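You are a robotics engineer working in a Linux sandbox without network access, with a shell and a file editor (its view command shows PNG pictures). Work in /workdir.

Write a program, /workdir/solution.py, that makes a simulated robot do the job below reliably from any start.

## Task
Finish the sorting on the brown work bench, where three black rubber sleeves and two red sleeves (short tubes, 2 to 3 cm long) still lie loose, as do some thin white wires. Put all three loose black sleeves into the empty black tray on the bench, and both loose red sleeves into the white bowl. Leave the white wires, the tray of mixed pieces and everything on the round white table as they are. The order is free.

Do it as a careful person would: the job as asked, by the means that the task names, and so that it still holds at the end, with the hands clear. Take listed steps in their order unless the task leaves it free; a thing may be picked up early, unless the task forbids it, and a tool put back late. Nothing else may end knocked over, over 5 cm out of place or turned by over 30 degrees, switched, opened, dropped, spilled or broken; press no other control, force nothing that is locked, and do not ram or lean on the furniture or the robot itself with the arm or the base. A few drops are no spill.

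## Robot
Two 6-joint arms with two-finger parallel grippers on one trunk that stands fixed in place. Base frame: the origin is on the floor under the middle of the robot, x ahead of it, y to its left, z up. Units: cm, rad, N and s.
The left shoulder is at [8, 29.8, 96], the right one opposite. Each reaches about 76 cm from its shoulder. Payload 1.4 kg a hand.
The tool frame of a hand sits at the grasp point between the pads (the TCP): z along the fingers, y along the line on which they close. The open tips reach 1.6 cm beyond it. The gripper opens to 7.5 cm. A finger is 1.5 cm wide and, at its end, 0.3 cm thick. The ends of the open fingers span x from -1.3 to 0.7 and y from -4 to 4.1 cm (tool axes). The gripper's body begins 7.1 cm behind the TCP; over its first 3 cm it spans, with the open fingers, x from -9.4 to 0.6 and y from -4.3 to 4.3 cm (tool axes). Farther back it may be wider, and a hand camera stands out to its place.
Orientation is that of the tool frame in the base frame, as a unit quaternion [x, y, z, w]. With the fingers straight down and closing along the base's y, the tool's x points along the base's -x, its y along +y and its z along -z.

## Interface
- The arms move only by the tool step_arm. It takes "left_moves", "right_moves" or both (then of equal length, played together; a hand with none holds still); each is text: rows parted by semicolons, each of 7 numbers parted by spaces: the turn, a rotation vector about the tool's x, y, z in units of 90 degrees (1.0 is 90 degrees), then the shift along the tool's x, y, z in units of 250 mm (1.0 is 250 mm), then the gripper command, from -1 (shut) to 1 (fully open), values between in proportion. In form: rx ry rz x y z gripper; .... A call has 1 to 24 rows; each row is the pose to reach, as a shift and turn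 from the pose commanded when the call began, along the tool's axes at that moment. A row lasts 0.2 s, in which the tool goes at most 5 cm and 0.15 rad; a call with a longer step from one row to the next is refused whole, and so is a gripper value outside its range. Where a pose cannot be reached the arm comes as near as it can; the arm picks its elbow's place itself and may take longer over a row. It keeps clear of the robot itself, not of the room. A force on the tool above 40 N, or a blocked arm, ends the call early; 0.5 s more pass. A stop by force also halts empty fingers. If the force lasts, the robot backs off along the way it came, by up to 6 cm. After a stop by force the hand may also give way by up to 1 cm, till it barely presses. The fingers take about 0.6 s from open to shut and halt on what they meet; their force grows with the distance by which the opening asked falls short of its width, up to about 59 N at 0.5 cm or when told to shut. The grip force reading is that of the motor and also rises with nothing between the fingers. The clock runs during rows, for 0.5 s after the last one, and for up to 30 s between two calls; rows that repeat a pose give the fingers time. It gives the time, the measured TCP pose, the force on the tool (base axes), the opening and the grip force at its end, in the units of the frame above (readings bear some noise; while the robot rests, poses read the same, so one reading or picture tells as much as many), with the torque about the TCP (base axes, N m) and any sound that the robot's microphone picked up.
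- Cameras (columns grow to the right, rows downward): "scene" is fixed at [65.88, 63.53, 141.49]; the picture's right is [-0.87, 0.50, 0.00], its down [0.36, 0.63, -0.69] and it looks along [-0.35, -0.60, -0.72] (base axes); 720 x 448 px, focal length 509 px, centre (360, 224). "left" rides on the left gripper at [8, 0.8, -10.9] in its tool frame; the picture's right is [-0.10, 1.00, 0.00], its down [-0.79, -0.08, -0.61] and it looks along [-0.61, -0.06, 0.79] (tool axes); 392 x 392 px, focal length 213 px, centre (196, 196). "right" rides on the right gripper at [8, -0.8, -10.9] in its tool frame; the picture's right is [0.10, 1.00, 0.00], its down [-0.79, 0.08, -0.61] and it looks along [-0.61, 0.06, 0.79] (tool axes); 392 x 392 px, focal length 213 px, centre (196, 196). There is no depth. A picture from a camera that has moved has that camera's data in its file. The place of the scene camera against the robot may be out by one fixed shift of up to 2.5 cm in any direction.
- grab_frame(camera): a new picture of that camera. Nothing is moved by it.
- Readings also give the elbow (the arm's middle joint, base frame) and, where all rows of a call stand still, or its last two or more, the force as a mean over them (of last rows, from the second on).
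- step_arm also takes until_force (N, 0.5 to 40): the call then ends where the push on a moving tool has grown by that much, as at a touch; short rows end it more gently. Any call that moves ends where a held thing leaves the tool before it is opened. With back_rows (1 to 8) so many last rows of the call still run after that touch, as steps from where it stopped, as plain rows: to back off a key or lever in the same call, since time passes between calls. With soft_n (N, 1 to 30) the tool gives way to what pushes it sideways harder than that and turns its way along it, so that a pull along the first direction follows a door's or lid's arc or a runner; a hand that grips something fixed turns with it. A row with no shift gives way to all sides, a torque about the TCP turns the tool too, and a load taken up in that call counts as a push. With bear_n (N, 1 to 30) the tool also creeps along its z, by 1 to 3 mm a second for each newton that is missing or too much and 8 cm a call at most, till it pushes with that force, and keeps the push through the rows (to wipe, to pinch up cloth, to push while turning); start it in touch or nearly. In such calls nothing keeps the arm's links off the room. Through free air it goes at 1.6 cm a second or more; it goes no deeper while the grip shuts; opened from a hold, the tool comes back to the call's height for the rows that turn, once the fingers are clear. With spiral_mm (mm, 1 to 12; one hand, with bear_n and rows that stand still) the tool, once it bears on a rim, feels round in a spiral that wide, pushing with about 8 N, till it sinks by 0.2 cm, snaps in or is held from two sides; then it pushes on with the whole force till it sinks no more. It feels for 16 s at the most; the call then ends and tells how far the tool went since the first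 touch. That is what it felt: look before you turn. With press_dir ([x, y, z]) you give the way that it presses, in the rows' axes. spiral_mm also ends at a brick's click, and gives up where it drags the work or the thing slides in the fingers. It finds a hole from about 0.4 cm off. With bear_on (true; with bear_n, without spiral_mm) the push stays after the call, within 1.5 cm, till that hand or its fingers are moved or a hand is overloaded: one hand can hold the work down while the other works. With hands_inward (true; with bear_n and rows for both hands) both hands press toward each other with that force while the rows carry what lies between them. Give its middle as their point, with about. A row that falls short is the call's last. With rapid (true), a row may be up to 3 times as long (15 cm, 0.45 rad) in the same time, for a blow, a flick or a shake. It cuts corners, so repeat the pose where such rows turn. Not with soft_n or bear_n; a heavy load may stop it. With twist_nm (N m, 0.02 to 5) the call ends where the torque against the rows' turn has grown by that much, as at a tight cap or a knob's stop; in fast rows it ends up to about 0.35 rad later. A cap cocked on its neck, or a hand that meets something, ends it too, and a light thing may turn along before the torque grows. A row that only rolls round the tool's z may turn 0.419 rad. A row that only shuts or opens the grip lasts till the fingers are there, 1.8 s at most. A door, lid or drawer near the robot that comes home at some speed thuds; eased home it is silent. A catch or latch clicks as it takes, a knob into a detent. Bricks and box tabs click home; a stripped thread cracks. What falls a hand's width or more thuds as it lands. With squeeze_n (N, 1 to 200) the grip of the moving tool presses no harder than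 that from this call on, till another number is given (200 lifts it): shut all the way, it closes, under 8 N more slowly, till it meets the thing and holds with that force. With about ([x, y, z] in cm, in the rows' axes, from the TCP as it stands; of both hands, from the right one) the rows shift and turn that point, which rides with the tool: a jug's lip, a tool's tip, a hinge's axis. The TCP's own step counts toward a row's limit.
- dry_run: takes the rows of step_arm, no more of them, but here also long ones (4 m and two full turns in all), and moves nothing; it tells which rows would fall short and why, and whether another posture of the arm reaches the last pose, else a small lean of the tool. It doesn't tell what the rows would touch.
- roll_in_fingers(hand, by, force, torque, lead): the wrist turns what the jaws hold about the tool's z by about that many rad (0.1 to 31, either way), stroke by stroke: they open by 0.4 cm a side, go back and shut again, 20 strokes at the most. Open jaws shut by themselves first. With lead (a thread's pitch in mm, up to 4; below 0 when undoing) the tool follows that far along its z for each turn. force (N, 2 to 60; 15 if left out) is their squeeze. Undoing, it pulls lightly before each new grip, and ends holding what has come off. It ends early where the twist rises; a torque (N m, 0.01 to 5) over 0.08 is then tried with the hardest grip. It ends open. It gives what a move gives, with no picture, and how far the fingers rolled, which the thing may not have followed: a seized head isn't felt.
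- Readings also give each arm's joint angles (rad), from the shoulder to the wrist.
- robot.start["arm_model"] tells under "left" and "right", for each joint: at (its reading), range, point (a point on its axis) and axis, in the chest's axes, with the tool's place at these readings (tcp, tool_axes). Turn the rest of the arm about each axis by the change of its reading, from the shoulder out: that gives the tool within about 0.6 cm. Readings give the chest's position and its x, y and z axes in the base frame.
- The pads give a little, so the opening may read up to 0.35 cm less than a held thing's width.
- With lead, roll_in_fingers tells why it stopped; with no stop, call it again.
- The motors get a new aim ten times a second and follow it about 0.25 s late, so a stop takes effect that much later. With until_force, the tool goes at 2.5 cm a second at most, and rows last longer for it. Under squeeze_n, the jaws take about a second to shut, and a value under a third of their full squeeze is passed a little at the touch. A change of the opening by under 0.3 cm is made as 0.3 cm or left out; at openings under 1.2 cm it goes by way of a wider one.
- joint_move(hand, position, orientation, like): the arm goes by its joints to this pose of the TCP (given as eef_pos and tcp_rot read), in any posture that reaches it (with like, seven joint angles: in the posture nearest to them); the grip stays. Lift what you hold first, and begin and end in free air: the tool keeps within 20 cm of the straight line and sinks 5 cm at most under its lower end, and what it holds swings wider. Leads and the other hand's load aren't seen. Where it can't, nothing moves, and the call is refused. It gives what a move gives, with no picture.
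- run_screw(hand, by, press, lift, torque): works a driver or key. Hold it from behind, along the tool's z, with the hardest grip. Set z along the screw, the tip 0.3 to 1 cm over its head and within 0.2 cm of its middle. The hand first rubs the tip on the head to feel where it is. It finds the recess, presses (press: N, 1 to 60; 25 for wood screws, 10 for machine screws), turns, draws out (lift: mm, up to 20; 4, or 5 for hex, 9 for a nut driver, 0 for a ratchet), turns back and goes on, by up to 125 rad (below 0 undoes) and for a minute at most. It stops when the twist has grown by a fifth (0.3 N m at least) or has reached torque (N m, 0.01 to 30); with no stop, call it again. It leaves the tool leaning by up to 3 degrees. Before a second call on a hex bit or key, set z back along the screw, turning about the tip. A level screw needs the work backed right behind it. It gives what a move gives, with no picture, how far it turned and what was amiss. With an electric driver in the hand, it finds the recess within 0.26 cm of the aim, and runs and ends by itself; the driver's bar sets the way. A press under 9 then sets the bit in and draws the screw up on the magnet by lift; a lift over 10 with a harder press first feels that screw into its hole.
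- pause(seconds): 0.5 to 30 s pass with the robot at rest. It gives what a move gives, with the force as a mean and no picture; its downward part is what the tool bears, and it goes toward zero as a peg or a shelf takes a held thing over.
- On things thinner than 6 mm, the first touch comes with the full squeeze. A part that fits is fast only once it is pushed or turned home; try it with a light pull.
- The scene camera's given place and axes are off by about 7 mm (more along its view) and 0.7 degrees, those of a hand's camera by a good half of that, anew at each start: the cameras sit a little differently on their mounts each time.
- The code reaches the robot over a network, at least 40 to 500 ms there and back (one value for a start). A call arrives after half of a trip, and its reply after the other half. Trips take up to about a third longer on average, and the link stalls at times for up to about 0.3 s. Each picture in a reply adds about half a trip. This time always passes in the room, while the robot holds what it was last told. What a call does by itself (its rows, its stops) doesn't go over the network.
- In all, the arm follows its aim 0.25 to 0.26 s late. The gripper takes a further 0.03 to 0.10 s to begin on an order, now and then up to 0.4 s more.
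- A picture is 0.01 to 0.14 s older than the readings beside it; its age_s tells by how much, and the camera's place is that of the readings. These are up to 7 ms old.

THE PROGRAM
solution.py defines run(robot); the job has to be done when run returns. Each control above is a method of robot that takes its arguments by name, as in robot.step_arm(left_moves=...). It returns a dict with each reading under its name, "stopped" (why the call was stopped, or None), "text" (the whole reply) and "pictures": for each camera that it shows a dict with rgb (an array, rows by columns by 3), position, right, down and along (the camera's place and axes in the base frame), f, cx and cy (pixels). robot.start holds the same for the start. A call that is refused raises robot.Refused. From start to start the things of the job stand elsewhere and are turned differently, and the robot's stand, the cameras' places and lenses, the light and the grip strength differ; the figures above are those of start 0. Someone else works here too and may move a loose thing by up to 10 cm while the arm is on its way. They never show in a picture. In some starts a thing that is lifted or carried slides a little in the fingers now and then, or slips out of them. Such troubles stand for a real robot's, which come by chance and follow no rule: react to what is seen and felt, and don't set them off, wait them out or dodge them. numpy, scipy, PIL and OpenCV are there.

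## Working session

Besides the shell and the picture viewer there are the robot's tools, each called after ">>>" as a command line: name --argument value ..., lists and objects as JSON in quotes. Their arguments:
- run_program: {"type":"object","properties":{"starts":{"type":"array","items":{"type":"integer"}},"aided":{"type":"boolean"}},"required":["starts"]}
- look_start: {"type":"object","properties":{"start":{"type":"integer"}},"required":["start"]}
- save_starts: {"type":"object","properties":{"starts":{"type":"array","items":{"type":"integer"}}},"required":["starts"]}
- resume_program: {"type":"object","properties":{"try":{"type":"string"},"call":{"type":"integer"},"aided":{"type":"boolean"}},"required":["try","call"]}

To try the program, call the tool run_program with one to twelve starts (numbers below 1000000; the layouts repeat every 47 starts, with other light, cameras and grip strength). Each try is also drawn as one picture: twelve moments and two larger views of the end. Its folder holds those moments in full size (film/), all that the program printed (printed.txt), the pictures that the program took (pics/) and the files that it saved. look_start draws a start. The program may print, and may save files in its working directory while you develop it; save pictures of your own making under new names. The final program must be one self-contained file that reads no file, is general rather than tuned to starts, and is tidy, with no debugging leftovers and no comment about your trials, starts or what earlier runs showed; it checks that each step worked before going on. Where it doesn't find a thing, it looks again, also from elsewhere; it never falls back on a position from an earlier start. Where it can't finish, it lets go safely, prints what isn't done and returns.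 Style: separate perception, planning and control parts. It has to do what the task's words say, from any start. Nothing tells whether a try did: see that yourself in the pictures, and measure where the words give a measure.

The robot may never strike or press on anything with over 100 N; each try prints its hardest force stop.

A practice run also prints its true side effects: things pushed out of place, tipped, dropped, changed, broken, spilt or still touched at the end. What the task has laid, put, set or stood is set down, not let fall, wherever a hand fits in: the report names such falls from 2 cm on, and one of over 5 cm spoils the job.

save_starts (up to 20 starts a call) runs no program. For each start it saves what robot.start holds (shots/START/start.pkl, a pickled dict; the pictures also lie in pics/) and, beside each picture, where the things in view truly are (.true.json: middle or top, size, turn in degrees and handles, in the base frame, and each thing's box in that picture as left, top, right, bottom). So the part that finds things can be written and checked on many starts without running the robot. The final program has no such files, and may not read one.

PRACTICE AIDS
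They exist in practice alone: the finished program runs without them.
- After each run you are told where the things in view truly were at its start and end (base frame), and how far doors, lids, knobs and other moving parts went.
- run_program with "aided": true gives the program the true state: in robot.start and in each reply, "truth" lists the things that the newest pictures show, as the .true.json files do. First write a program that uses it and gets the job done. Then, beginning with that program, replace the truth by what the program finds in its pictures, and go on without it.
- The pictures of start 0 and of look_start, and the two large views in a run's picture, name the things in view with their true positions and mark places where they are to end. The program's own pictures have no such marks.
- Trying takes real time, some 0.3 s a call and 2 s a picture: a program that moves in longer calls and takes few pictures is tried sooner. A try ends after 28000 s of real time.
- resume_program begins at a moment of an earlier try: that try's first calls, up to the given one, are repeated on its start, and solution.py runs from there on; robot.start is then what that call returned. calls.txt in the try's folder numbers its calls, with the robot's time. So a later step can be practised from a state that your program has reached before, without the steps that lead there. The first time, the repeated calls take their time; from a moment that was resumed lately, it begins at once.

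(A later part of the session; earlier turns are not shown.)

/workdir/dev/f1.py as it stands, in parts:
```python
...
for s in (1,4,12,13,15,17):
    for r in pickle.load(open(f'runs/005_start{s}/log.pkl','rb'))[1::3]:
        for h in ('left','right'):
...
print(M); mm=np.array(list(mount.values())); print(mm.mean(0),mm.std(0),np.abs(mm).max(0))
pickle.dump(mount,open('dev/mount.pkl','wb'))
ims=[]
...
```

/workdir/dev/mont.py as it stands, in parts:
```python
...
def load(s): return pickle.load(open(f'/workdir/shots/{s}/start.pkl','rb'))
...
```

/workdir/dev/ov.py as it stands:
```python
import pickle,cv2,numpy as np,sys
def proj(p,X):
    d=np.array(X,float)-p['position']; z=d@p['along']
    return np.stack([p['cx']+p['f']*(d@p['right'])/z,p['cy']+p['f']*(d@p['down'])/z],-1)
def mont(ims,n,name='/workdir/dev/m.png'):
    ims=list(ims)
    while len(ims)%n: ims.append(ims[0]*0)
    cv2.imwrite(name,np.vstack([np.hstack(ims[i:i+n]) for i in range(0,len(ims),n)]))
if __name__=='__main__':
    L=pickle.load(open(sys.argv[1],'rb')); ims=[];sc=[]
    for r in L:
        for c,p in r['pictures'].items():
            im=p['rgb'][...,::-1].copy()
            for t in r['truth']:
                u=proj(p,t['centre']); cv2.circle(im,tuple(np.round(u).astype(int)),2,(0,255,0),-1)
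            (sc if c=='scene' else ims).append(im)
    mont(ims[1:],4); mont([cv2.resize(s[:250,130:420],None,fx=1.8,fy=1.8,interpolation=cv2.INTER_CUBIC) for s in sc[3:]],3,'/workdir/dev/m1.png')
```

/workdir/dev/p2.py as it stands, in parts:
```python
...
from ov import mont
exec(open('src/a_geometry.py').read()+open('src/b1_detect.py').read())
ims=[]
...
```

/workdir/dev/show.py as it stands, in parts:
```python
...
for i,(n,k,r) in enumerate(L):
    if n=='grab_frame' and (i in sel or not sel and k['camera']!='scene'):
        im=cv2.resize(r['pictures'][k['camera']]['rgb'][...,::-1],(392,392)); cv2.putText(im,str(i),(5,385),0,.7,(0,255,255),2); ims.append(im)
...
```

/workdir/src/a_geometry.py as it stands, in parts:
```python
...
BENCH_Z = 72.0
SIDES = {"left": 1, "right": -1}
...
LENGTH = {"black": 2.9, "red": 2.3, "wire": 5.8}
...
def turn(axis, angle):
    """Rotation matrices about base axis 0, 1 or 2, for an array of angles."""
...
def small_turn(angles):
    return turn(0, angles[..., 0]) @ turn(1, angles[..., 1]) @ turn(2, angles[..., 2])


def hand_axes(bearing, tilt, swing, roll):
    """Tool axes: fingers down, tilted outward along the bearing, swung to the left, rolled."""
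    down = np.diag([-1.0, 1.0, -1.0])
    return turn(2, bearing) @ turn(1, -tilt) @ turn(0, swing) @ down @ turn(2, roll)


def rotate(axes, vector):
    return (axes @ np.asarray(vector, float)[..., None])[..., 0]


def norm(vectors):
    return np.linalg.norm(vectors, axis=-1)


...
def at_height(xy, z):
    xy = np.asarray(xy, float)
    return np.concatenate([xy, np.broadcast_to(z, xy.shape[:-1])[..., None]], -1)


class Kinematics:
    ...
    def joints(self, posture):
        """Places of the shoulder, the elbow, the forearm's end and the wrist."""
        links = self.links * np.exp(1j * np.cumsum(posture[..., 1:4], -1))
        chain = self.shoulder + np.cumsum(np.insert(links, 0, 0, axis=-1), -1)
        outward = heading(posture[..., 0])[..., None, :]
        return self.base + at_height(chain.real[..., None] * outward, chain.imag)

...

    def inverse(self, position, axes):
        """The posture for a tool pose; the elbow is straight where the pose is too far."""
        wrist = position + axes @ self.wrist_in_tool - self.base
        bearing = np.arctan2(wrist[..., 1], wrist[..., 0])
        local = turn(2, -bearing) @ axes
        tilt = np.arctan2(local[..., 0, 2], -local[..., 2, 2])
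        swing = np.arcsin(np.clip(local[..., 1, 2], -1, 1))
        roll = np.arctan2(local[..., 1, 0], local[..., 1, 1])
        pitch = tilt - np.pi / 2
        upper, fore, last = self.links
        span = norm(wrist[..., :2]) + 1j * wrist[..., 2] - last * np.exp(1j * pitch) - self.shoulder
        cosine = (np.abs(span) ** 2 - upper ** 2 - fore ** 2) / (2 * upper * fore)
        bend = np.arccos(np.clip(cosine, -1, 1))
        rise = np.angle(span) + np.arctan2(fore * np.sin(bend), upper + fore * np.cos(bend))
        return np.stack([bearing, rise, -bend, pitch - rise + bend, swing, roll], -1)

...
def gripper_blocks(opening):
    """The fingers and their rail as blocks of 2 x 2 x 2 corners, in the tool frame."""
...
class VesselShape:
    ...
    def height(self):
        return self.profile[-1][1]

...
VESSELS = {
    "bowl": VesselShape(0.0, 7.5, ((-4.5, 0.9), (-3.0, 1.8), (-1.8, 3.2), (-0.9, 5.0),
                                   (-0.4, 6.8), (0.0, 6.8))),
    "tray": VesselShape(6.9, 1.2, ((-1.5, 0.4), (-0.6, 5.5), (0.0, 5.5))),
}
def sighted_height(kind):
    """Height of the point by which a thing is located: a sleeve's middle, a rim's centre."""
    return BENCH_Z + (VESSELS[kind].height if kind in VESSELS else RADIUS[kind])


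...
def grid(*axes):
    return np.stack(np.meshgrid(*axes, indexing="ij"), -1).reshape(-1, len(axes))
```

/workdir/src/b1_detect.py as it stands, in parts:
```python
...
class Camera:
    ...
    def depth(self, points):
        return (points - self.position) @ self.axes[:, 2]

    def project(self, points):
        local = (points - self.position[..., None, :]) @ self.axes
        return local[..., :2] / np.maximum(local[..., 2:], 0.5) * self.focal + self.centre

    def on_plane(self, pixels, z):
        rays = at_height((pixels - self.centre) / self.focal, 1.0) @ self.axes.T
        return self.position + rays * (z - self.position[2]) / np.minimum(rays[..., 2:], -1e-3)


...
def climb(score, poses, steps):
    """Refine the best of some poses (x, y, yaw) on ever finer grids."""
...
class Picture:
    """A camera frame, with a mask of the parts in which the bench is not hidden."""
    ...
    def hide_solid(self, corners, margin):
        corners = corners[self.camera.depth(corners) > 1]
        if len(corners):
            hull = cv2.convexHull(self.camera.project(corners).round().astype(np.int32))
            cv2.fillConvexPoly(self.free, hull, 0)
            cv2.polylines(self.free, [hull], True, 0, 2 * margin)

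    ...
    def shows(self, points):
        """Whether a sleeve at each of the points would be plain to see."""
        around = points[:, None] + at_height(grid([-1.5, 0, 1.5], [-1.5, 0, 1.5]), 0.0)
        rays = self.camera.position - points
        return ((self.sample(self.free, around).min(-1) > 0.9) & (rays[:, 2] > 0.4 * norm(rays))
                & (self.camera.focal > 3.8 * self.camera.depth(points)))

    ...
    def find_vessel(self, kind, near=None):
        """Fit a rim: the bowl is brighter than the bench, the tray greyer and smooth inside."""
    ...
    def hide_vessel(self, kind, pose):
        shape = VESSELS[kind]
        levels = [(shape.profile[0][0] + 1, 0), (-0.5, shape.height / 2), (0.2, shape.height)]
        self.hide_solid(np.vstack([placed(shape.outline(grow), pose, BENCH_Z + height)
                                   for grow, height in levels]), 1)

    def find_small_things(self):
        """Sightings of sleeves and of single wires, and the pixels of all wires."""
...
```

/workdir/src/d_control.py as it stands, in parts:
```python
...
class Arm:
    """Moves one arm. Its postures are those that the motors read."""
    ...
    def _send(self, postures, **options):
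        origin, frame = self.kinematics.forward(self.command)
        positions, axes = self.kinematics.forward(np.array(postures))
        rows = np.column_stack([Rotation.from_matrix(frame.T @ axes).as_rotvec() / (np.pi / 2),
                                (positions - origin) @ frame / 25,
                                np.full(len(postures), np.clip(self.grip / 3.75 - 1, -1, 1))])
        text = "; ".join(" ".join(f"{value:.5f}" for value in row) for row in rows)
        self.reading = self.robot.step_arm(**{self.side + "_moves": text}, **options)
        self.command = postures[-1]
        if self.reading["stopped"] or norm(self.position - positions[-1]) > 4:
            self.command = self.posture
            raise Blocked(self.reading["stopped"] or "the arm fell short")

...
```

View /workdir/dev/m.png

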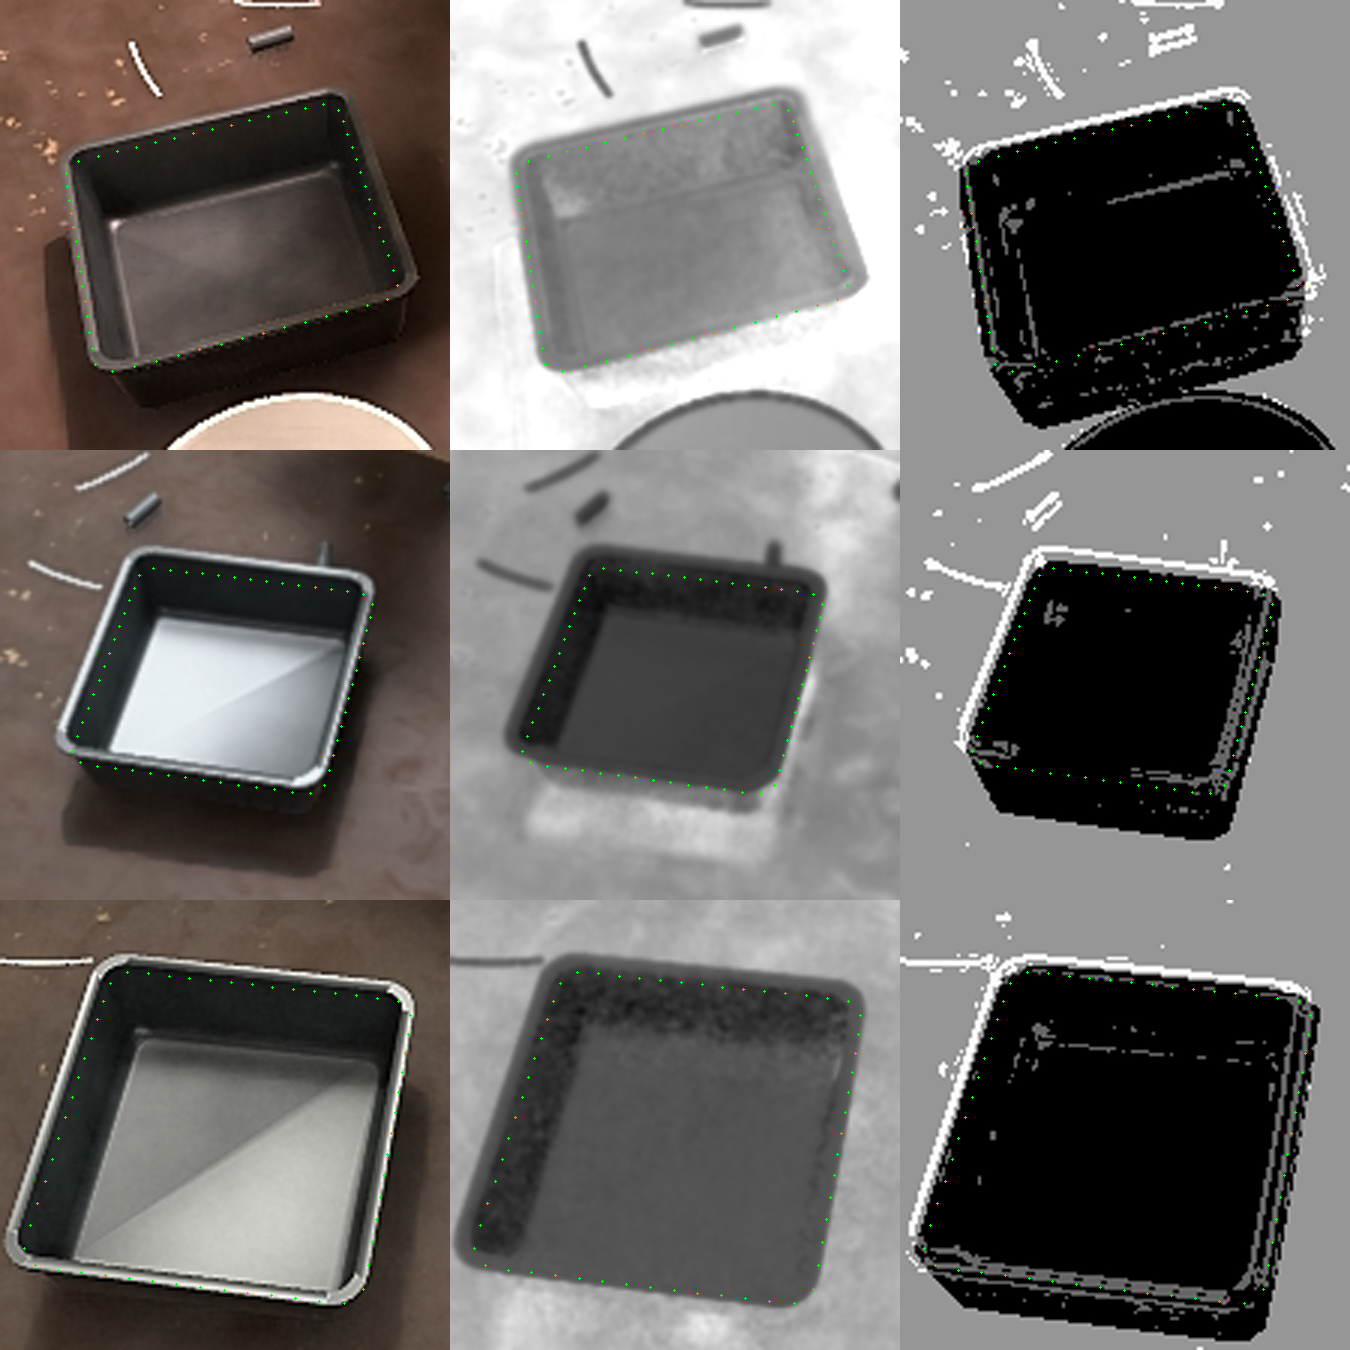

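```bash
cd /workdir; sed -i 's/"tray": VesselShape.*/"tray": VesselShape(6.9, 1.75, ((-2.0, 0.4), (-0.9, 5.5), (0.0, 5.5))),/' src/a_geometry.py
sed -i '/^MIN_SLEEVE=0.5/d' src/b1_detect.py
cat > src/b2_world.py <<'E'
# ---------------------------------------------------------------------------------------------
# Perception: one estimate of the robot's errors and of where the things lie
# ---------------------------------------------------------------------------------------------

@dataclass(eq=False)
class Thing:
    """Something seen at rest. Once it has moved, it is a new thing."""
    kind: str
    xy: np.ndarray
    yaw: float
    column: int
    seen: int = 0
    missed: int = 0
    present: bool = True

    @property
    def pose(self):
        return np.array([*self.xy, self.yaw])

    @property
    def point(self):
        return at_height(self.xy, sighted_height(self.kind))


@dataclass
class View:
    source: str
    posture: np.ndarray
    pixels: dict = field(default_factory=dict)


class WorldModel:
    """Bundle adjustment over all pictures and touches.

    The scene camera has an unknown shift and turn. Each arm has unknown joint offsets, a shift,
    and a shift and turn of its camera on the hand.
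    """

    SCENE_PRIOR = [1.5] * 3 + [0.012] * 3
    ARM_PRIOR = [0.012, 0.012, 0.022, 0.075, 0.03, 0.05] + [0.3] * 3 + [0.4] * 3 + [0.008] * 3
    PRIOR = np.array(SCENE_PRIOR + ARM_PRIOR * 2)
    ERRORS = {"scene": slice(0, 6), "left": slice(6, 21), "right": slice(21, 36)}
    SIGHTING_ERROR = {"black": 0.1, "red": 0.08, "wire": 0.18, "bowl": 0.2, "tray": 0.2}
    TOUCH_ERROR = 0.12

    def __init__(self, start, arms):
        self.kinematics = {side: arm.kinematics for side, arm in arms.items()}
        self.mounts, self.home = {}, {}
        for source, data in start["pictures"].items():
            position = np.array(data["position"])
            axes = np.column_stack([data["right"], data["down"], data["along"]])
            if source in arms:
                kinematics = self.kinematics[source]
                tcp, tool = kinematics.forward(arms[source].posture)
                position, axes = tool.T @ (position - tcp), tool.T @ axes
                self.home[source] = kinematics.inverse(kinematics.base + [34, 0, 85],
                                                       hand_axes(0, 0, 0, 0))
            self.mounts[source] = Camera(position, axes, data["f"],
                                         np.array([data["cx"], data["cy"]]) - 0.5)
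        self.errors = np.zeros(len(self.PRIOR))
        self.covariance = np.diag(self.PRIOR ** 2)
        self.things, self.views, self.touches, self.litter = [], [], [], []

    def present(self, *kinds):
        return [t for t in self.things if t.present and (not kinds or t.kind in kinds)]

    def vessel(self, kind):
        return next(iter(self.present(kind)), None)

    def _shift(self, side, errors):
        """The joint offsets turn the hand, but leave it in place in the middle of its range."""
        forward, home = self.kinematics[side].forward, self.home[side]
        return errors[..., 6:9] + forward(home)[0] - forward(home + errors[..., :6])[0]

    def tool_pose(self, side, posture, errors=None):
        """Where the tool truly is when the motors read a posture."""
        errors = self.errors[self.ERRORS[side]] if errors is None else errors
        position, axes = self.kinematics[side].forward(posture + errors[..., :6])
        return position + self._shift(side, errors), axes

    def posture_for(self, side, position, axes):
        """What the motors must read for the tool to be truly at a pose."""
        errors = self.errors[self.ERRORS[side]]
        position = position - self._shift(side, errors)
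        return self.kinematics[side].inverse(position, axes) - errors[:6]

    def camera(self, source, posture, errors=None):
        errors = self.errors[self.ERRORS[source]] if errors is None else errors
        mount = self.mounts[source]
        position = mount.position + errors[..., -6:-3]
        axes = small_turn(errors[..., -3:]) @ mount.axes
        if source in SIDES:
            tcp, tool = self.tool_pose(source, posture, errors)
            position, axes = tcp + rotate(tool, position), tool @ axes
        return Camera(position, axes, mount.focal, mount.centre)

    def predict(self, view, things):
        """Pixels of things in a view, their derivatives by all unknowns, and their noise."""
        part, step = self.ERRORS[view.source], 1e-5
        errors = self.errors[part]
        camera = self.camera(view.source, view.posture)
        varied = self.camera(view.source, view.posture, errors + step * np.eye(len(errors)))
        points = np.array([thing.point for thing in things])
        pixels = camera.project(points)
        slopes = np.zeros((len(things), 2, len(self.errors) + 2 * len(self.things)))
        slopes[:, :, part] = np.moveaxis(varied.project(points) - pixels, 0, -1) / step
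        for axis, shift in enumerate(step * np.eye(3)[:2]):
            columns = [thing.column + axis for thing in things]
            slopes[range(len(things)), :, columns] = (camera.project(points + shift) - pixels) / step
        blur = np.array([self.SIGHTING_ERROR[thing.kind] for thing in things])
        noise = np.hypot(0.5, blur * camera.focal / np.maximum(camera.depth(points), 1))
        return pixels, slopes.reshape(2 * len(things), -1), np.repeat(noise, 2)

    def _residuals(self):
        """Weighted misfits with their derivatives; outliers count for little."""
        for view in self.views:
            if view.pixels:
                pixels, slopes, noise = self.predict(view, list(view.pixels))
                misfit = np.array(list(view.pixels.values())) - pixels
                weight = 1 / np.hypot(noise, np.repeat(norm(misfit), 2) / 2.5)
                yield misfit.ravel() * weight, slopes * weight[:, None]
        for side, posture, point, z in self.touches:
            part, step = self.ERRORS[side], 1e-5
            tcp, tool = self.tool_pose(side, posture, self.errors[part] + step * np.eye(16, 15, -1))
            heights = (tcp + tool @ point)[:, 2]
            slopes = np.zeros((1, len(self.errors) + 2 * len(self.things)))
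            slopes[0, part] = (heights[1:] - heights[0]) / step
            weight = 1 / np.hypot(self.TOUCH_ERROR, (z - heights[0]) / 2.5)
            yield (z - heights[:1]) * weight, slopes * weight

    def _solve(self):
        stiffness = np.concatenate([self.PRIOR ** -2, np.full(2 * len(self.things), 1e-3)])
        for _ in range(5):
            matrix = np.diag(stiffness)
            pull = -stiffness * np.pad(self.errors, (0, 2 * len(self.things)))
            for misfit, slopes in self._residuals():
                matrix += slopes.T @ slopes
                pull += slopes.T @ misfit
            self.covariance = np.linalg.inv(matrix)
            change = self.covariance @ pull
            self.errors = self.errors + change[:len(self.errors)]
            for thing in self.things:
                thing.xy = thing.xy + change[thing.column:thing.column + 2]
            if change @ pull < 0.05:
                return

    def _match(self, view, sightings):
        """The jointly most likely pairing of known things with sightings."""
        camera = self.camera(view.source, view.posture)
        things = [thing for thing in self.present() if camera.depth(thing.point) > 3
                  and (np.abs(camera.project(thing.point) / camera.centre - 1) < 1.3).all()]
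        if not things or not sightings:
            return {}
        expected, slopes, noise = self.predict(view, things)
        uncertainty = slopes @ self.covariance @ slopes.T + np.diag(noise ** 2)
        alike = np.array([[s.kind == thing.kind for s in sightings] for thing in things])
        pixels, each = np.array([s.pixel for s in sightings]), np.arange(len(things))

        def odds(mean, spread):
            own = spread.reshape(len(things), 2, len(things), 2)[each, :, each]
            misfit = pixels - mean[:, None]
            distance = (misfit @ np.linalg.inv(own) * misfit).sum(-1)
            return 11 - (distance + np.log(np.linalg.det(own))[:, None]) / 2

        def grow(i, j):
            mean, spread, left, pairs, total = expected, uncertainty, alike.copy(), {}, 0
            gains = odds(mean, spread)
            while gains[i, j] > 0:
                pairs[things[i]], total = sightings[j], total + gains[i, j]
                left[i, :] = left[:, j] = False
                rows = slice(2 * i, 2 * i + 2)
                gain = spread[:, rows] @ np.linalg.inv(spread[rows, rows])
                mean = mean + (gain @ (pixels[j] - mean[i])).reshape(-1, 2)
                spread = spread - gain @ spread[rows]
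                spread[rows, rows] = np.eye(2)
                gains = np.where(left, odds(mean, spread), -1)
                i, j = np.unravel_index(gains.argmax(), gains.shape)
            return total, pairs

        seeds = np.argwhere(alike & (odds(expected, uncertainty) > 0))
        return max((grow(*seed) for seed in seeds), key=lambda h: h[0], default=(0, {}))[1]

    def _hide_arm(self, picture, side, posture, opening, own):
        tcp, tool = self.tool_pose(side, posture)
        for block in gripper_blocks(opening):
            picture.hide_solid(tcp + block.reshape(-1, 3) @ tool.T, 5)
        if own:
            picture.free[int(picture.free.shape[0] * 0.75):] = 0
            return
        bones = [*self.kinematics[side].joints(posture), tcp + tool @ [-4.4, 0, -11],
                 tcp + tool @ [7, 0, -12]]
        cube = grid(*[[-3.5, 3.5]] * 3)
        for a, b in zip(bones, bones[1:]):
            picture.hide_solid(np.vstack([a + cube, b + cube]), 2)

    def _detect(self, view, rgb, hands):
        picture = Picture(rgb, self.camera(view.source, view.posture))
        for side, (posture, opening) in hands.items():
            self._hide_arm(picture, side, posture, opening, side == view.source)
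        sightings = []
        for kind in VESSELS:
            known = self.vessel(kind)
            sighting, pose = picture.find_vessel(kind, known and known.xy)
            if sighting.score > MIN_VESSEL:
                sightings.append(sighting)
                picture.hide_vessel(kind, pose)
            elif known:
                picture.hide_vessel(kind, known.pose)
        small, litter = picture.find_small_things()
        return picture, sightings + small, litter

    def observe(self, source, rgb, hands):
        """Take in a frame; returns its picture and the things that it shows.

        hands gives each arm's posture and opening. The frame is read again for as long as it
        changes the idea of where its own camera is.
        """
        view = View(source, hands[source][0] if source in hands else None)
        self.views.append(view)
        for _ in range(3):
            picture, sightings, litter = self._detect(view, rgb, hands)
            pairs = self._match(view, sightings)
            view.pixels = {thing: sighting.pixel for thing, sighting in pairs.items()}
            self._solve()
            camera = self.camera(source, view.posture)
            if np.abs(camera.axes - picture.camera.axes).max() < 0.01:
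                break
        for sighting in sightings:
            if not any(sighting is paired for paired in pairs.values()):
                pairs[self._add_thing(sighting, camera)] = sighting
        for thing, sighting in pairs.items():
            view.pixels[thing] = sighting.pixel
            thing.yaw, thing.seen, thing.missed = sighting.yaw, thing.seen + 1, 0
        for thing in self.present(*LENGTH):
            if thing not in pairs and picture.shows(thing.point[None])[0]:
                thing.missed += 1
                thing.present = thing.missed < min(thing.seen, 2)
        self.litter.append((view, litter))
        self._solve()
        return picture, list(pairs)

    def _add_thing(self, sighting, camera):
        xy = camera.on_plane(sighting.pixel, sighted_height(sighting.kind))[:2]
        for other in self.present(sighting.kind):
            if other.kind in VESSELS or norm(other.xy - xy) < 1.2:
                other.present = False
        column = len(self.errors) + 2 * len(self.things)
        self.things.append(Thing(sighting.kind, xy, sighting.yaw, column))
        return self.things[-1]

    def note_touch(self, side, posture, point, z):
        """A point of the tool has met a level surface of known height."""
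        self.touches.append((side, posture, point, z))
        self._solve()

    def wire_points(self):
        return np.vstack([self.camera(view.source, view.posture).on_plane(pixels, BENCH_Z + 0.14)
                          for view, pixels in self.litter])


MIN_SLEEVE=0.55
MIN_VESSEL=0.6
E
cat > dev/p3.py <<'E'
import sys,pickle,time,glob,os; os.environ['OMP_NUM_THREADS']='1'; sys.path.insert(0,'dev')
from ov import mont
exec(''.join(open(f).read() for f in ('src/a_geometry.py','src/b1_detect.py','src/b2_world.py','src/d_control.py')))
np.set_printoptions(precision=2,suppress=True,linewidth=200)
MT=pickle.load(open('dev/mount.pkl','rb'))
def replay(run,verbose=False,cb=None):
    L=pickle.load(open(f'{run}/log.pkl','rb'))
    class R: start=L[0][2]
    arms={s:Arm(R,s) for s in SIDES}; W=WorldModel(R.start,arms); T={}
    for i,(n,k,r) in enumerate(L):
        for t in r.get('truth',[]): T[t['name'],tuple(t['centre'])]=t
        if n=='step_arm':
            for a in arms.values(): a.reading=r
        if n=='grab_frame':
            c=k['camera']; t=time.time(); P,th=W.observe(c,r['pictures'][c]['rgb'],{s:(a.posture,a.opening) for s,a in arms.items()})
            if verbose: print(i,c,' '.join(f"{x.kind[:2]}{x.xy.round().astype(int)}"+('*' if x.seen==1 else '') for x in th),'MISS',[(x.kind,x.xy.round()) for x in W.things if x.missed and x.seen>1 and x.present],f'{time.time()-t:.1f}s')
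    return W,list(T.values()),L
if __name__=='__main__':
  for s in map(int,sys.argv[2:]):
    W,T,L=replay(glob.glob(f'runs/0[01][09]_start{s}')[0],sys.argv[1]=='v')
    o=[]
    for x in W.present('black','red','bowl','tray'):
        d=min([x.xy-t['centre'][:2] for t in T if x.kind in t['name']],key=norm)
        o.append(f"{x.kind[:2]}{x.seen}:"+(f'{d[0]:.1f},{d[1]:.1f}' if norm(d)<3 else f'FALSE{x.xy.round()}'))
    r=np.concatenate([m for m,_ in W._residuals()])
    print(s,' '.join(o),'n',len(W.things),'rms %.2f'%r.std())
    for h in SIDES:
        e=W.errors[W.ERRORS[h]]; sd=np.sqrt(np.diag(W.covariance))[W.ERRORS[h]]
        print('    ',h[0],np.degrees(e[:6]).round(1),e[6:9],'mount-fingers',e[9:12]-MT[s,h][:3],'sd',sd[9:12])
    pickle.dump((W.errors,[(t.kind,t.xy,t.yaw,t.seen) for t in W.present()]),open(f'dev/cal{s}.pkl','wb'))
E
python3 dev/p3.py v 13 3
```

```text
3 scene bo[72  6]* tr[ 81 -15]* bl[ 60 -22]* bl[51 -1]* bl[ 42 -19]* bl[62 53]* re[48 21]* re[50 26]* wi[ 58 -29]* wi[82 27]* wi[83 19]* MISS [] 1.0s
6 left bl[ 42 -20] re[50 24] bl[ 60 -23] bl[51 -2] re[48 18] wi[ 59 -31] bl[67 50]* wi[ 69 -28]* MISS [] 0.4s
9 left re[48 19] re[50 24] bo[71  5] bl[31 36]* wi[54  6]* MISS [] 0.2s
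12 left wi[81 25] wi[83 17] bo[71  5] MISS [] 0.2s
15 left bo[72  5] wi[83 17] wi[82 25] re[48 19] re[50 24] MISS [] 0.2s
18 left wi[54  5] re[48 19] bl[50 -2] re[50 24] MISS [] 0.2s
21 left bl[ 60 -24] bl[50 -2] re[50 24] MISS [('wire', array([ 58., -31.]))] 0.3s
25 right bl[ 42 -20] bl[ 60 -23] re[48 19] re[50 24] wi[ 58 -30] MISS [('wire', array([54.,  6.]))] 0.4s
29 right bl[ 59 -23] bl[ 41 -20] bl[50 -2] tr[ 81 -16] bo[71  5] MISS [('wire', array([54.,  6.]))] 0.4s
32 right bl[ 60 -23] tr[ 81 -16] wi[ 68 -29]* MISS [('wire', array([54.,  6.]))] 0.2s
35 right tr[ 81 -16] bl[ 60 -23] wi[ 69 -29] bl[ 42 -20] wi[ 58 -31] MISS [('wire', array([54.,  6.]))] 0.2s
38 right bl[ 60 -23] bl[ 42 -20] bl[51 -2] wi[54  6] MISS [] 0.2s
41 right wi[54  6] bl[51 -2] bl[ 41 -20] re[50 24] re[48 19] MISS [] 0.2s
43 scene tr[ 81 -16] re[50 24] re[48 19] bl[ 41 -20] bl[51 -2] bl[ 60 -23] wi[ 58 -31] wi[82 25] wi[83 17] bo[71  5] bl[62 51]* MISS [('wire', array([54.,  6.])), ('wire', array([ 68., -29.]))] 0.3s
13 bo6:0.5,0.0 tr5:0.5,-0.4 bl9:0.2,-0.5 bl8:0.1,-0.1 bl8:-0.1,-0.4 re8:0.0,0.3 re9:0.1,0.3 bl1:FALSE[62. 51.] n 17 rms 0.48
     l [-0.3  0.1 -1.  -2.9  0.6  0.6] [0.01 0.17 0.09] mount-fingers [ 0.45  0.11 -0.49] sd [0.14 0.15 0.19]
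     r [ 0.4  0.4 -1.1 -3.6 -1.4 -1.8] [ 0.01 -0.14  0.21] mount-fingers [ 0.72 -0.35 -0.47] sd [0.14 0.15 0.18]
3 scene bo[ 55 -12]* tr[ 64 -37]* bl[ 39 -33]* bl[ 44 -29]* bl[ 43 -24]* re[44 -4]* re[43  9]* wi[ 42 -50]* MISS [] 0.9s
6 left bl[ 43 -23] re[44 -3] re[43 10] bo[ 55 -11] bl[88 55]* wi[ 39 -12]* MISS [] 0.5s
9 left re[44 10] wi[84 17]* MISS [] 0.2s
12 left wi[83 26]* MISS [] 0.1s
15 left wi[82 25] re[45 -3] re[43 11] wi[83 17]* MISS [] 0.4s
18 left  MISS [] 0.2s
21 left bo[ 55 -10] re[43 11] re[44 -3] MISS [] 0.2s
25 right bl[ 43 -22] re[45 -2] re[43 11] bl[ 44 -26] bl[ 39 -31] wi[ 39 -11]* MISS [] 0.4s
28 right re[44 -2] bl[ 44 -26] bl[ 43 -22] bl[ 39 -31] wi[ 39 -11] bo[ 55 -10] MISS [] 0.2s
31 right tr[ 64 -35] wi[81 26] bo[ 55 -10] MISS [] 0.1s
35 right tr[ 64 -35] re[45 -2] bl[ 44 -22] bl[ 44 -26] wi[ 39 -11] bl[ 39 -31] MISS [] 0.4s
38 right bl[ 39 -31] bl[ 44 -26] bl[ 43 -22] bo[ 56 -10] MISS [] 0.2s
41 right bl[ 39 -31] bl[ 44 -26] re[45 -2] bl[ 43 -22] re[43 11] wi[ 39 -11] wi[ 43 -47]* wi[ 53 -45]* MISS [] 0.2s
43 scene bo[ 56 -10] re[45 -2] bl[ 44 -26] bl[ 39 -31] bl[ 43 -22] re[43 11] tr[ 64 -35] wi[ 43 -47] MISS [('wire', array([ 39., -11.]))] 0.3s
3 bo7:0.1,-0.3 tr4:-0.1,-0.8 bl7:-0.2,-0.4 bl7:-0.1,-0.3 bl8:-0.1,-0.3 re9:0.1,-0.1 re8:0.1,0.1 n 16 rms 0.42
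     l [ 0.1 -0.2 -0.5 -1.1 -0.   1.1] [0.12 0.2  0.1 ] mount-fingers [ 0.64  0.08 -0.66] sd [0.19 0.22 0.23]
     r [ 0.7 -0.2 -0.8 -3.6 -3.   2.6] [-0.12 -0.23 -0.06] mount-fingers [ 0.44 -0.23 -0.67] sd [0.15 0.16 0.18]
```

```bash
cd /workdir; cat > dev/p4.py <<'E'
from p3 import *
from scipy.optimize import least_squares
np.set_printoptions(precision=3,suppress=True,linewidth=200)
for s in map(int,sys.argv[1:]):
    W,T,L=replay(glob.glob(f'runs/005_start{s}')[0]) if 0 else replay(glob.glob(f'runs/0[01][09]_start{s}')[0])
    for h in ('left','right','scene'):
        V=[]
        for v in W.views:
            if v.source!=h: continue
            X=[];U=[]
            for x,u in v.pixels.items():
                if x.kind not in('black','red'): continue
                c=min([np.array(t['centre'][:2]) for t in T if x.kind in t['name']],key=lambda c:norm(c-x.xy))
                if norm(c-x.xy)<1.5: X.append([*c,sighted_height(x.kind)]);U.append(u)
            if X: V.append((v.posture,np.array(X),np.array(U)))
        pr=W.PRIOR[W.ERRORS[h]].copy(); m0=np.zeros(len(pr))
        if h!='scene': m0[9:12]=MT[s,h][:3]; pr[9:12]=.15
        def res(x,sg):
            o=[(x[:-4]-m0)/pr*.5,x[-4:]/sg]
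            for q,X,U in V:
                c=W.camera(h,q,x[:-4]); n=(c.project(X)-c.centre)/c.focal
                o.append((n*(1+x[-4]+x[-3]*(n**2).sum(1)[:,None])*c.focal+c.centre+x[-2:]-U).ravel())
            return np.concatenate(o)
        out=f'{s} {h[0]} '
        for sg in ([1e-5]*4,[1,1e-5,1e-5,1e-5],[1e-5,1,1e-5,1e-5],[1,1,10,10]):
            o=least_squares(res,np.r_[W.errors[W.ERRORS[h]],0,0,0,0],args=(np.array(sg),),loss='soft_l1',x_scale='jac'); out+=f' | {o.cost:.1f} {o.x[-4:][np.array(sg)>.1]}'
        if h!='scene': print(out,len(o.fun),np.degrees(o.x[3]).round(1))
E
python3 dev/p4.py 13 12 4 0 & python3 dev/p4.py 1 7 16 18; wait
```

```text
13 l  | 4.8 [] | 3.6 [-0.018] | 4.8 [-0.004] | 3.5 [-0.02   0.006 -0.471 -0.647] 49 -3.3
13 r  | 7.2 [] | 6.9 [-0.011] | 6.2 [-0.016] | 5.3 [-0.016 -0.011 -1.337 -2.298] 53 -3.7
12 l  | 5.8 [] | 5.8 [-0.004] | 3.9 [-0.019] | 3.6 [-0.003 -0.02   1.781  0.678] 51 -1.6
12 r  | 6.2 [] | 5.1 [-0.02] | 6.2 [-0.005] | 4.2 [-0.022 -0.006 -1.9   -3.048] 49 -4.2
4 l  | 6.2 [] | 4.5 [-0.022] | 4.9 [-0.029] | 4.1 [-0.017 -0.017  0.7   -1.188] 55 -3.0
4 r  | 6.0 [] | 4.9 [-0.02] | 5.5 [-0.012] | 4.1 [-0.022 -0.014  0.317  0.528] 45 -0.9
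0 l  | 7.8 [] | 7.8 [-0.002] | 6.8 [-0.012] | 5.2 [-0.004 -0.012  2.033 -4.323] 53 -1.6
0 r  | 3.4 [] | 3.4 [-0.003] | 3.4 [-0.003] | 3.2 [-0.002 -0.009 -1.751 -1.013] 39 2.2
1 l  | 5.6 [] | 5.4 [-0.006] | 4.0 [-0.017] | 3.8 [-0.    -0.018  1.128  1.001] 51 1.3
1 r  | 6.7 [] | 5.6 [-0.018] | 5.1 [-0.023] | 4.7 [-0.007 -0.021 -1.306 -0.   ] 45 -0.0
7 l  | 3.2 [] | 2.9 [-0.008] | 3.0 [-0.009] | 2.5 [-0.009 -0.005  0.512 -2.282] 51 -0.1
7 r  | 2.3 [] | 1.7 [-0.014] | 2.3 [-0.001] | 1.5 [-0.015  0.001 -1.358  0.25 ] 45 0.9
16 l  | 4.9 [] | 3.8 [-0.02] | 4.0 [-0.016] | 2.9 [-0.015 -0.013 -0.118  2.144] 51 0.2
16 r  | 8.5 [] | 7.1 [-0.023] | 6.4 [-0.024] | 4.4 [-0.02  -0.02  -2.588 -2.124] 53 -3.5
18 l  | 5.7 [] | 4.9 [-0.017] | 5.5 [-0.008] | 4.7 [-0.015 -0.001  0.411  1.643] 47 -1.0
18 r  | 3.3 [] | 2.2 [-0.017] | 1.9 [-0.021] | 1.7 [-0.01  -0.016 -0.211 -1.14 ] 47 0.4
```

```bash
cd /workdir; cat > dev/p5.py <<'E'
from p3 import *
from scipy.optimize import least_squares
np.set_printoptions(precision=3,suppress=True,linewidth=200)
D=[]
for s in (0,1,2,4,6,7,8,11,12,13,16,17,18,19):
    W,T,L=replay(glob.glob(f'runs/0[01][09]_start{s}')[0])
    for h in ('left','right'):
        V=[]
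        for v in W.views:
            if v.source!=h: continue
            X=[];U=[]
            for x,u in v.pixels.items():
                if x.kind not in('black','red'): continue
                c=min([np.array(t['centre'][:2]) for t in T if x.kind in t['name']],key=lambda c:norm(c-x.xy))
                if norm(c-x.xy)<1.5: X.append([*c,sighted_height(x.kind)]);U.append(u)
            if X: V.append((v.posture,np.array(X),np.array(U)))
        pr=W.PRIOR[W.ERRORS[h]].copy(); m0=np.zeros(len(pr)); m0[9:12]=MT[s,h][:3]; pr[9:12]=.1; m0[12:]=np.radians(MT[s,h][3:])
        def res(x):
            g=x[15:]; e=x[:15].copy(); e[6:9]+=g[5:8]; e[9:12]+=g[8:11]
            o=[(x[:15]-m0)/pr]
            for q,X,U in V:
                c=W.camera(h,q,e); n=(c.project(X+[0,0,g[4]])-c.centre)/c.focal
                o.append((n*(1+g[0]+g[1]*(n**2).sum(1)[:,None])*c.focal+c.centre+g[2:4]-U).ravel()/.5)
            return np.concatenate(o)
        x=least_squares(lambda x:res(np.r_[x,np.zeros(11)]),W.errors[W.ERRORS[h]],x_scale='jac').x; x=np.r_[x,np.zeros(11)]
        r=res(x); J=np.array([(res(x+d*1e-5)-r)/1e-5 for d in np.eye(26)]).T; D.append((s,h,r,J))
pickle.dump(D,open('dev/p5.pkl','wb'))
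E
python3 dev/p5.py; cat > dev/p6.py <<'E'
import pickle,numpy as np
np.set_printoptions(precision=3,suppress=True,linewidth=200)
D=pickle.load(open('dev/p5.pkl','rb')); names='f k1 cx cy dz bx by bz mx my mz'.split()
def fit(shared,own=()):
    R=[];G=[]
    for s,h,r,J in D:
        A=J[:,list(range(15))+[15+names.index(n) for n in own]]; P=np.eye(len(r))-A@np.linalg.pinv(A); R.append(P@r); G.append(P@J[:,[15+names.index(n) for n in shared]])
    R=np.concatenate(R);G=np.vstack(G); g=-np.linalg.pinv(G)@R; print(shared,own,'chi2 %.0f'%((R+G@g)**2).sum(),'dof',len(R)-(15+len(own))*len(D),g)
for a in ([],['f'],['k1'],['bz'],['f','k1'],['k1','bz'],['f','bz'],['f','k1','bz'],['mx','mz'],['k1','mx','mz'],['f','k1','cx','cy','bx','bz']): fit(a)
fit([],['f']);fit([],['k1']);fit(['k1'],['f']);fit(['f'],['k1'])
E
python3 dev/p6.py
```

```text
[] () chi2 2032 dof 844 []
['f'] () chi2 1637 dof 844 [-0.016]
['k1'] () chi2 1625 dof 844 [-0.018]
['bz'] () chi2 2029 dof 844 [-0.107]
['f', 'k1'] () chi2 1473 dof 844 [-0.011 -0.013]
['k1', 'bz'] () chi2 1603 dof 844 [-0.019 -0.299]
['f', 'bz'] () chi2 1591 dof 844 [-0.017 -0.434]
['f', 'k1', 'bz'] () chi2 1419 dof 844 [-0.012 -0.013 -0.474]
['mx', 'mz'] () chi2 1400 dof 844 [ 0.292 -0.715]
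['k1', 'mx', 'mz'] () chi2 1347 dof 844 [-0.008  0.23  -0.578]
['f', 'k1', 'cx', 'cy', 'bx', 'bz'] () chi2 1249 dof 844 [-0.016 -0.01   0.013 -2.875  0.211 -0.663]
[] ['f'] chi2 1571 dof 816 []
[] ['k1'] chi2 1549 dof 816 []
['k1'] ['f'] chi2 1414 dof 816 [-0.013]
['f'] ['k1'] chi2 1393 dof 816 [-0.011]
```

```bash
cd /workdir; python3 - <<'E'
s=open('dev/p5.py').read()
s=s.replace("c=W.camera(h,q,e);","K=W.kinematics[h]; Jt=K.joints(q); rr=norm((Jt-K.base)[:,:2]); tilt=q[1:4].sum()+np.pi/2; fl=np.array([q[0]*g[15],(rr[3]-rr[0]-35)*g[11]/100,(rr[3]-rr[1]-25)*g[12]/100,np.sin(tilt)*g[13],q[4]*g[14],q[5]*g[16]]); c=W.camera(h,q+fl,e);").replace('np.zeros(11)','np.zeros(17)').replace('np.eye(26)','np.eye(32)')
open('dev/p5.py','w').write(s)
s=open('dev/p6.py').read().replace("mx my mz'","mx my mz c1 c2 c3 c4 s0 s5'").split('for a in')[0]+"""
for a in ([],['c1'],['c2'],['c3'],['c4'],['s0'],['s5'],['c1','c2','c3','c4','bz'],['c1','c2','c3','c4','bz','k1'],['c1','c2','c3','c4','bz','f','k1'],['c1','c2','c3','c4','bz','mx','mz'],['c1','c3','bz','mx','mz','k1','f'],names): fit(a)
"""
open('dev/p6.py','w').write(s)
E
python3 dev/p5.py; python3 dev/p6.py; python3 -c "
import pickle,numpy as np
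m=np.array(list(pickle.load(open('dev/mount.pkl','rb')).values())); print(m.mean(0).round(2),m.std(0).round(2))"
```

```text
[] () chi2 2032 dof 844 []
['c1'] () chi2 1411 dof 844 [-0.12]
['c2'] () chi2 1391 dof 844 [-0.241]
['c3'] () chi2 1481 dof 844 [-0.02]
['c4'] () chi2 2007 dof 844 [-0.011]
['s0'] () chi2 1586 dof 844 [-0.019]
['s5'] () chi2 1943 dof 844 [0.003]
['c1', 'c2', 'c3', 'c4', 'bz'] () chi2 1227 dof 844 [-0.067 -0.012 -0.015 -0.013  0.283]
['c1', 'c2', 'c3', 'c4', 'bz', 'k1'] () chi2 1161 dof 844 [-0.066  0.006 -0.012 -0.009  0.139 -0.009]
['c1', 'c2', 'c3', 'c4', 'bz', 'f', 'k1'] () chi2 1117 dof 844 [-0.07   0.088 -0.016 -0.007 -0.015 -0.007 -0.007]
['c1', 'c2', 'c3', 'c4', 'bz', 'mx', 'mz'] () chi2 1157 dof 844 [-0.063  0.044 -0.023 -0.022  0.454  0.257  0.253]
['c1', 'c3', 'bz', 'mx', 'mz', 'k1', 'f'] () chi2 1121 dof 844 [-0.068 -0.006 -0.096  0.073 -0.123 -0.007 -0.005]
['f', 'k1', 'cx', 'cy', 'dz', 'bx', 'by', 'bz', 'mx', 'my', 'mz', 'c1', 'c2', 'c3', 'c4', 's0', 's5'] () chi2 808 dof 844 [    -0.004     -0.003     -0.276     -1.517 177656.772      0.124      0.011 177657.218      0.141     -0.087      0.498     -0.048      0.102     -0.03      -0.029     -0.018     -0.002]
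[-0.08 -0.05 -0.02 -0.27  0.17 -0.07] [0.41 0.34 0.4  1.35 1.67 0.68]
```

```bash
cd /workdir; python3 - <<'E'
s=open('src/b1_detect.py').read().rstrip()+'''


def camera_shift(mount, frames):
    """How far a hand camera sits from its given place, judged by the outline of the fingers.

    frames holds pictures of the empty hand with their openings; all is in the tool frame.
    """
    edges = [((0.48, 0.25, 1.6), (0.53, 0.72, -1.16), 8, 1),
             ((0.53, 0.72, -1.16), (0.57, 1.96, -4.2), 12, 1),
             ((0.45, 0.05, 1.6), (-0.79, 0.0, 1.6), 4, -1),
             ((-0.79, 0.0, 1.6), (-4.58, 0.18, -2.8), 14, -1)]
    points = np.vstack([np.linspace(a, b, count) for a, b, count, _ in edges])
    outward = np.vstack([[(0, sense, 0)] * count for _, _, count, sense in edges])
    features = [np.log(picture.red) + picture.warmth for picture, _ in frames]

    def score(shifts, reach):
        total = 0
        for feature, (_, opening) in zip(features, frames):
            for mirror in ([1, 1, 1], [1, -1, 1]):
                rims = [(points + outward * d + [0, opening / 2, 0]) * mirror for d in (reach, -reach)]
                pixels = mount.project(np.array(rims)[:, None] - (shifts @ mount.axes.T)[:, None])
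                beside, finger = map_coordinates(feature, [pixels[..., 1], pixels[..., 0]], order=1)
                total = total + np.tanh((beside - finger) / 0.8).mean(-1)
        return total

    across = np.arange(-1.35, 1.4, 0.15)
    shifts = grid(across, across, np.arange(-1.2, 1.3, 0.4))
    return mount.axes @ climb(score, shifts, [(0.18, 0.4), (0.1, 0.2), (0.06, 0.1)])[0]


'''
open('src/b1_detect.py','w').write(s)
s=open('src/b2_world.py').read()
s=s.replace('''        position = mount.position + errors[..., -6:-3]
        axes = small_turn(errors[..., -3:]) @ mount.axes
        if source in SIDES:
            tcp, tool = self.tool_pose(source, posture, errors)
            position, axes = tcp + rotate(tool, position), tool @ axes
        return Camera(position, axes, mount.focal, mount.centre)
''','''        position, axes = mount.position + errors[..., -6:-3], small_turn(errors[..., -3:])
        if source in SIDES:
            tcp, tool = self.tool_pose(source, posture, errors)
            position, axes = tcp + rotate(tool @ axes, position), tool @ axes
        return Camera(position, axes @ mount.axes, mount.focal, mount.centre)
''')
open('src/b2_world.py','w').write(s)
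s=open('dev/p5.py').read()
s=s.replace("m0[9:12]=MT[s,h][:3]; pr[9:12]=.1; m0[12:]=np.radians(MT[s,h][3:])","""pr[9:12]=.1
        fr=[(Picture(L[0][2]['pictures'][h]['rgb'],None),7.51)]+[(Picture(r['pictures'][h]['rgb'],None),L[i-1][2][h+'_opening']) for i,(n,k,r) in enumerate(L) if k.get('camera')==h]
        m0[9:12]=camera_shift(W.mounts[h],fr)
        if s<5: print(s,h,m0[9:12],camera_shift(W.mounts[h],fr[:1]),np.std([camera_shift(W.mounts[h],[f]) for f in fr[1:]],0))""")
s=s.replace("        V=[]\n","        V=[]; last=np.array([.36*SIDES[h],1.789,-1.819,-1.541,0,0])\n").replace("if X: V.append((v.posture,np.array(X),np.array(U)))","sg=np.tanh((v.posture-last)/.02); last=v.posture\n            if X: V.append((v.posture,np.array(X),np.array(U),sg))").replace("for q,X,U in V","for q,X,U,sg in V").replace("q+fl","q+fl+sg*g[17:23]").replace('np.zeros(17)','np.zeros(23)').replace('np.eye(32)','np.eye(38)')
open('dev/p5.py','w').write(s)
s=open('dev/p6.py').read().replace("s0 s5'.","s0 s5 l0 l1 l2 l3 l4 l5'.").split('for a in')[0]+"""
for a in ('','l0','l0 l1 l2 l3 l4 l5','c1 c2 c3 c4 bz l0 l1 l2 l3 l4 l5','c1 c2 c3 c4 bz l0 l1 l2 l3 l4 l5 f k1','c1 c2 c3 c4 bz l0 l1 l2 l3 l4 l5 mx mz s0','c1 c3 l0 bz bx'): fit(a.split())
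fit('c1 c3 bz bx'.split(),['l0']); fit('l0 c3 bz bx'.split(),['c1'])
"""
open('dev/p6.py','w').write(s)
E
python3 dev/p5.py; python3 dev/p6.py
```

```text
0 left [-0.598  0.273  0.508] [0.048 0.286 1.195] [0.062 0.02  0.112]
0 right [-0.445  0.274  0.901] [-0.392  0.269  0.816] [0.066 0.019 0.112]
1 left [-0.484 -0.028  1.08 ] [0.151 0.014 1.827] [0.12  0.006 0.23 ]
1 right [ 0.109  0.009 -0.106] [ 0.176  0.003 -0.307] [0.121 0.013 0.234]
2 left [-0.103  0.221  0.317] [-0.083  0.192  0.393] [0.067 0.015 0.156]
2 right [ 0.018  0.149 -0.25 ] [ 0.046  0.116 -0.289] [0.092 0.018 0.178]
4 left [-0.054  0.125 -0.159] [-0.011  0.15  -0.25 ] [0.237 0.034 0.386]
4 right [ 0.19  -0.23   0.037] [ 0.223 -0.283 -0.06 ] [0.191 0.04  0.318]
[] () chi2 2200 dof 844 []
['l0'] () chi2 1448 dof 844 [-0.004]
['l0', 'l1', 'l2', 'l3', 'l4', 'l5'] () chi2 1074 dof 844 [-0.004 -0.001 -0.002 -0.003 -0.     0.001]
['c1', 'c2', 'c3', 'c4', 'bz', 'l0', 'l1', 'l2', 'l3', 'l4', 'l5'] () chi2 619 dof 844 [ 0.036 -0.081 -0.022 -0.052  0.21  -0.003  0.001 -0.001  0.     0.004 -0.001]
['c1', 'c2', 'c3', 'c4', 'bz', 'l0', 'l1', 'l2', 'l3', 'l4', 'l5', 'f', 'k1'] () chi2 584 dof 844 [ 0.027 -0.019 -0.023 -0.045  0.09  -0.003  0.001 -0.001  0.     0.004 -0.001 -0.004 -0.004]
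['c1', 'c2', 'c3', 'c4', 'bz', 'l0', 'l1', 'l2', 'l3', 'l4', 'l5', 'mx', 'mz', 's0'] () chi2 588 dof 844 [ 0.026 -0.035 -0.02  -0.043  0.101 -0.003  0.001 -0.001  0.     0.003 -0.001  0.144 -0.138  0.001]
['c1', 'c3', 'l0', 'bz', 'bx'] () chi2 746 dof 844 [-0.073 -0.014 -0.003  0.342  0.113]
['c1', 'c3', 'bz', 'bx'] ['l0'] chi2 717 dof 816 [-0.074 -0.014  0.341  0.116]
['l0', 'c3', 'bz', 'bx'] ['c1'] chi2 714 dof 816 [-0.003 -0.014  0.351  0.115]
```

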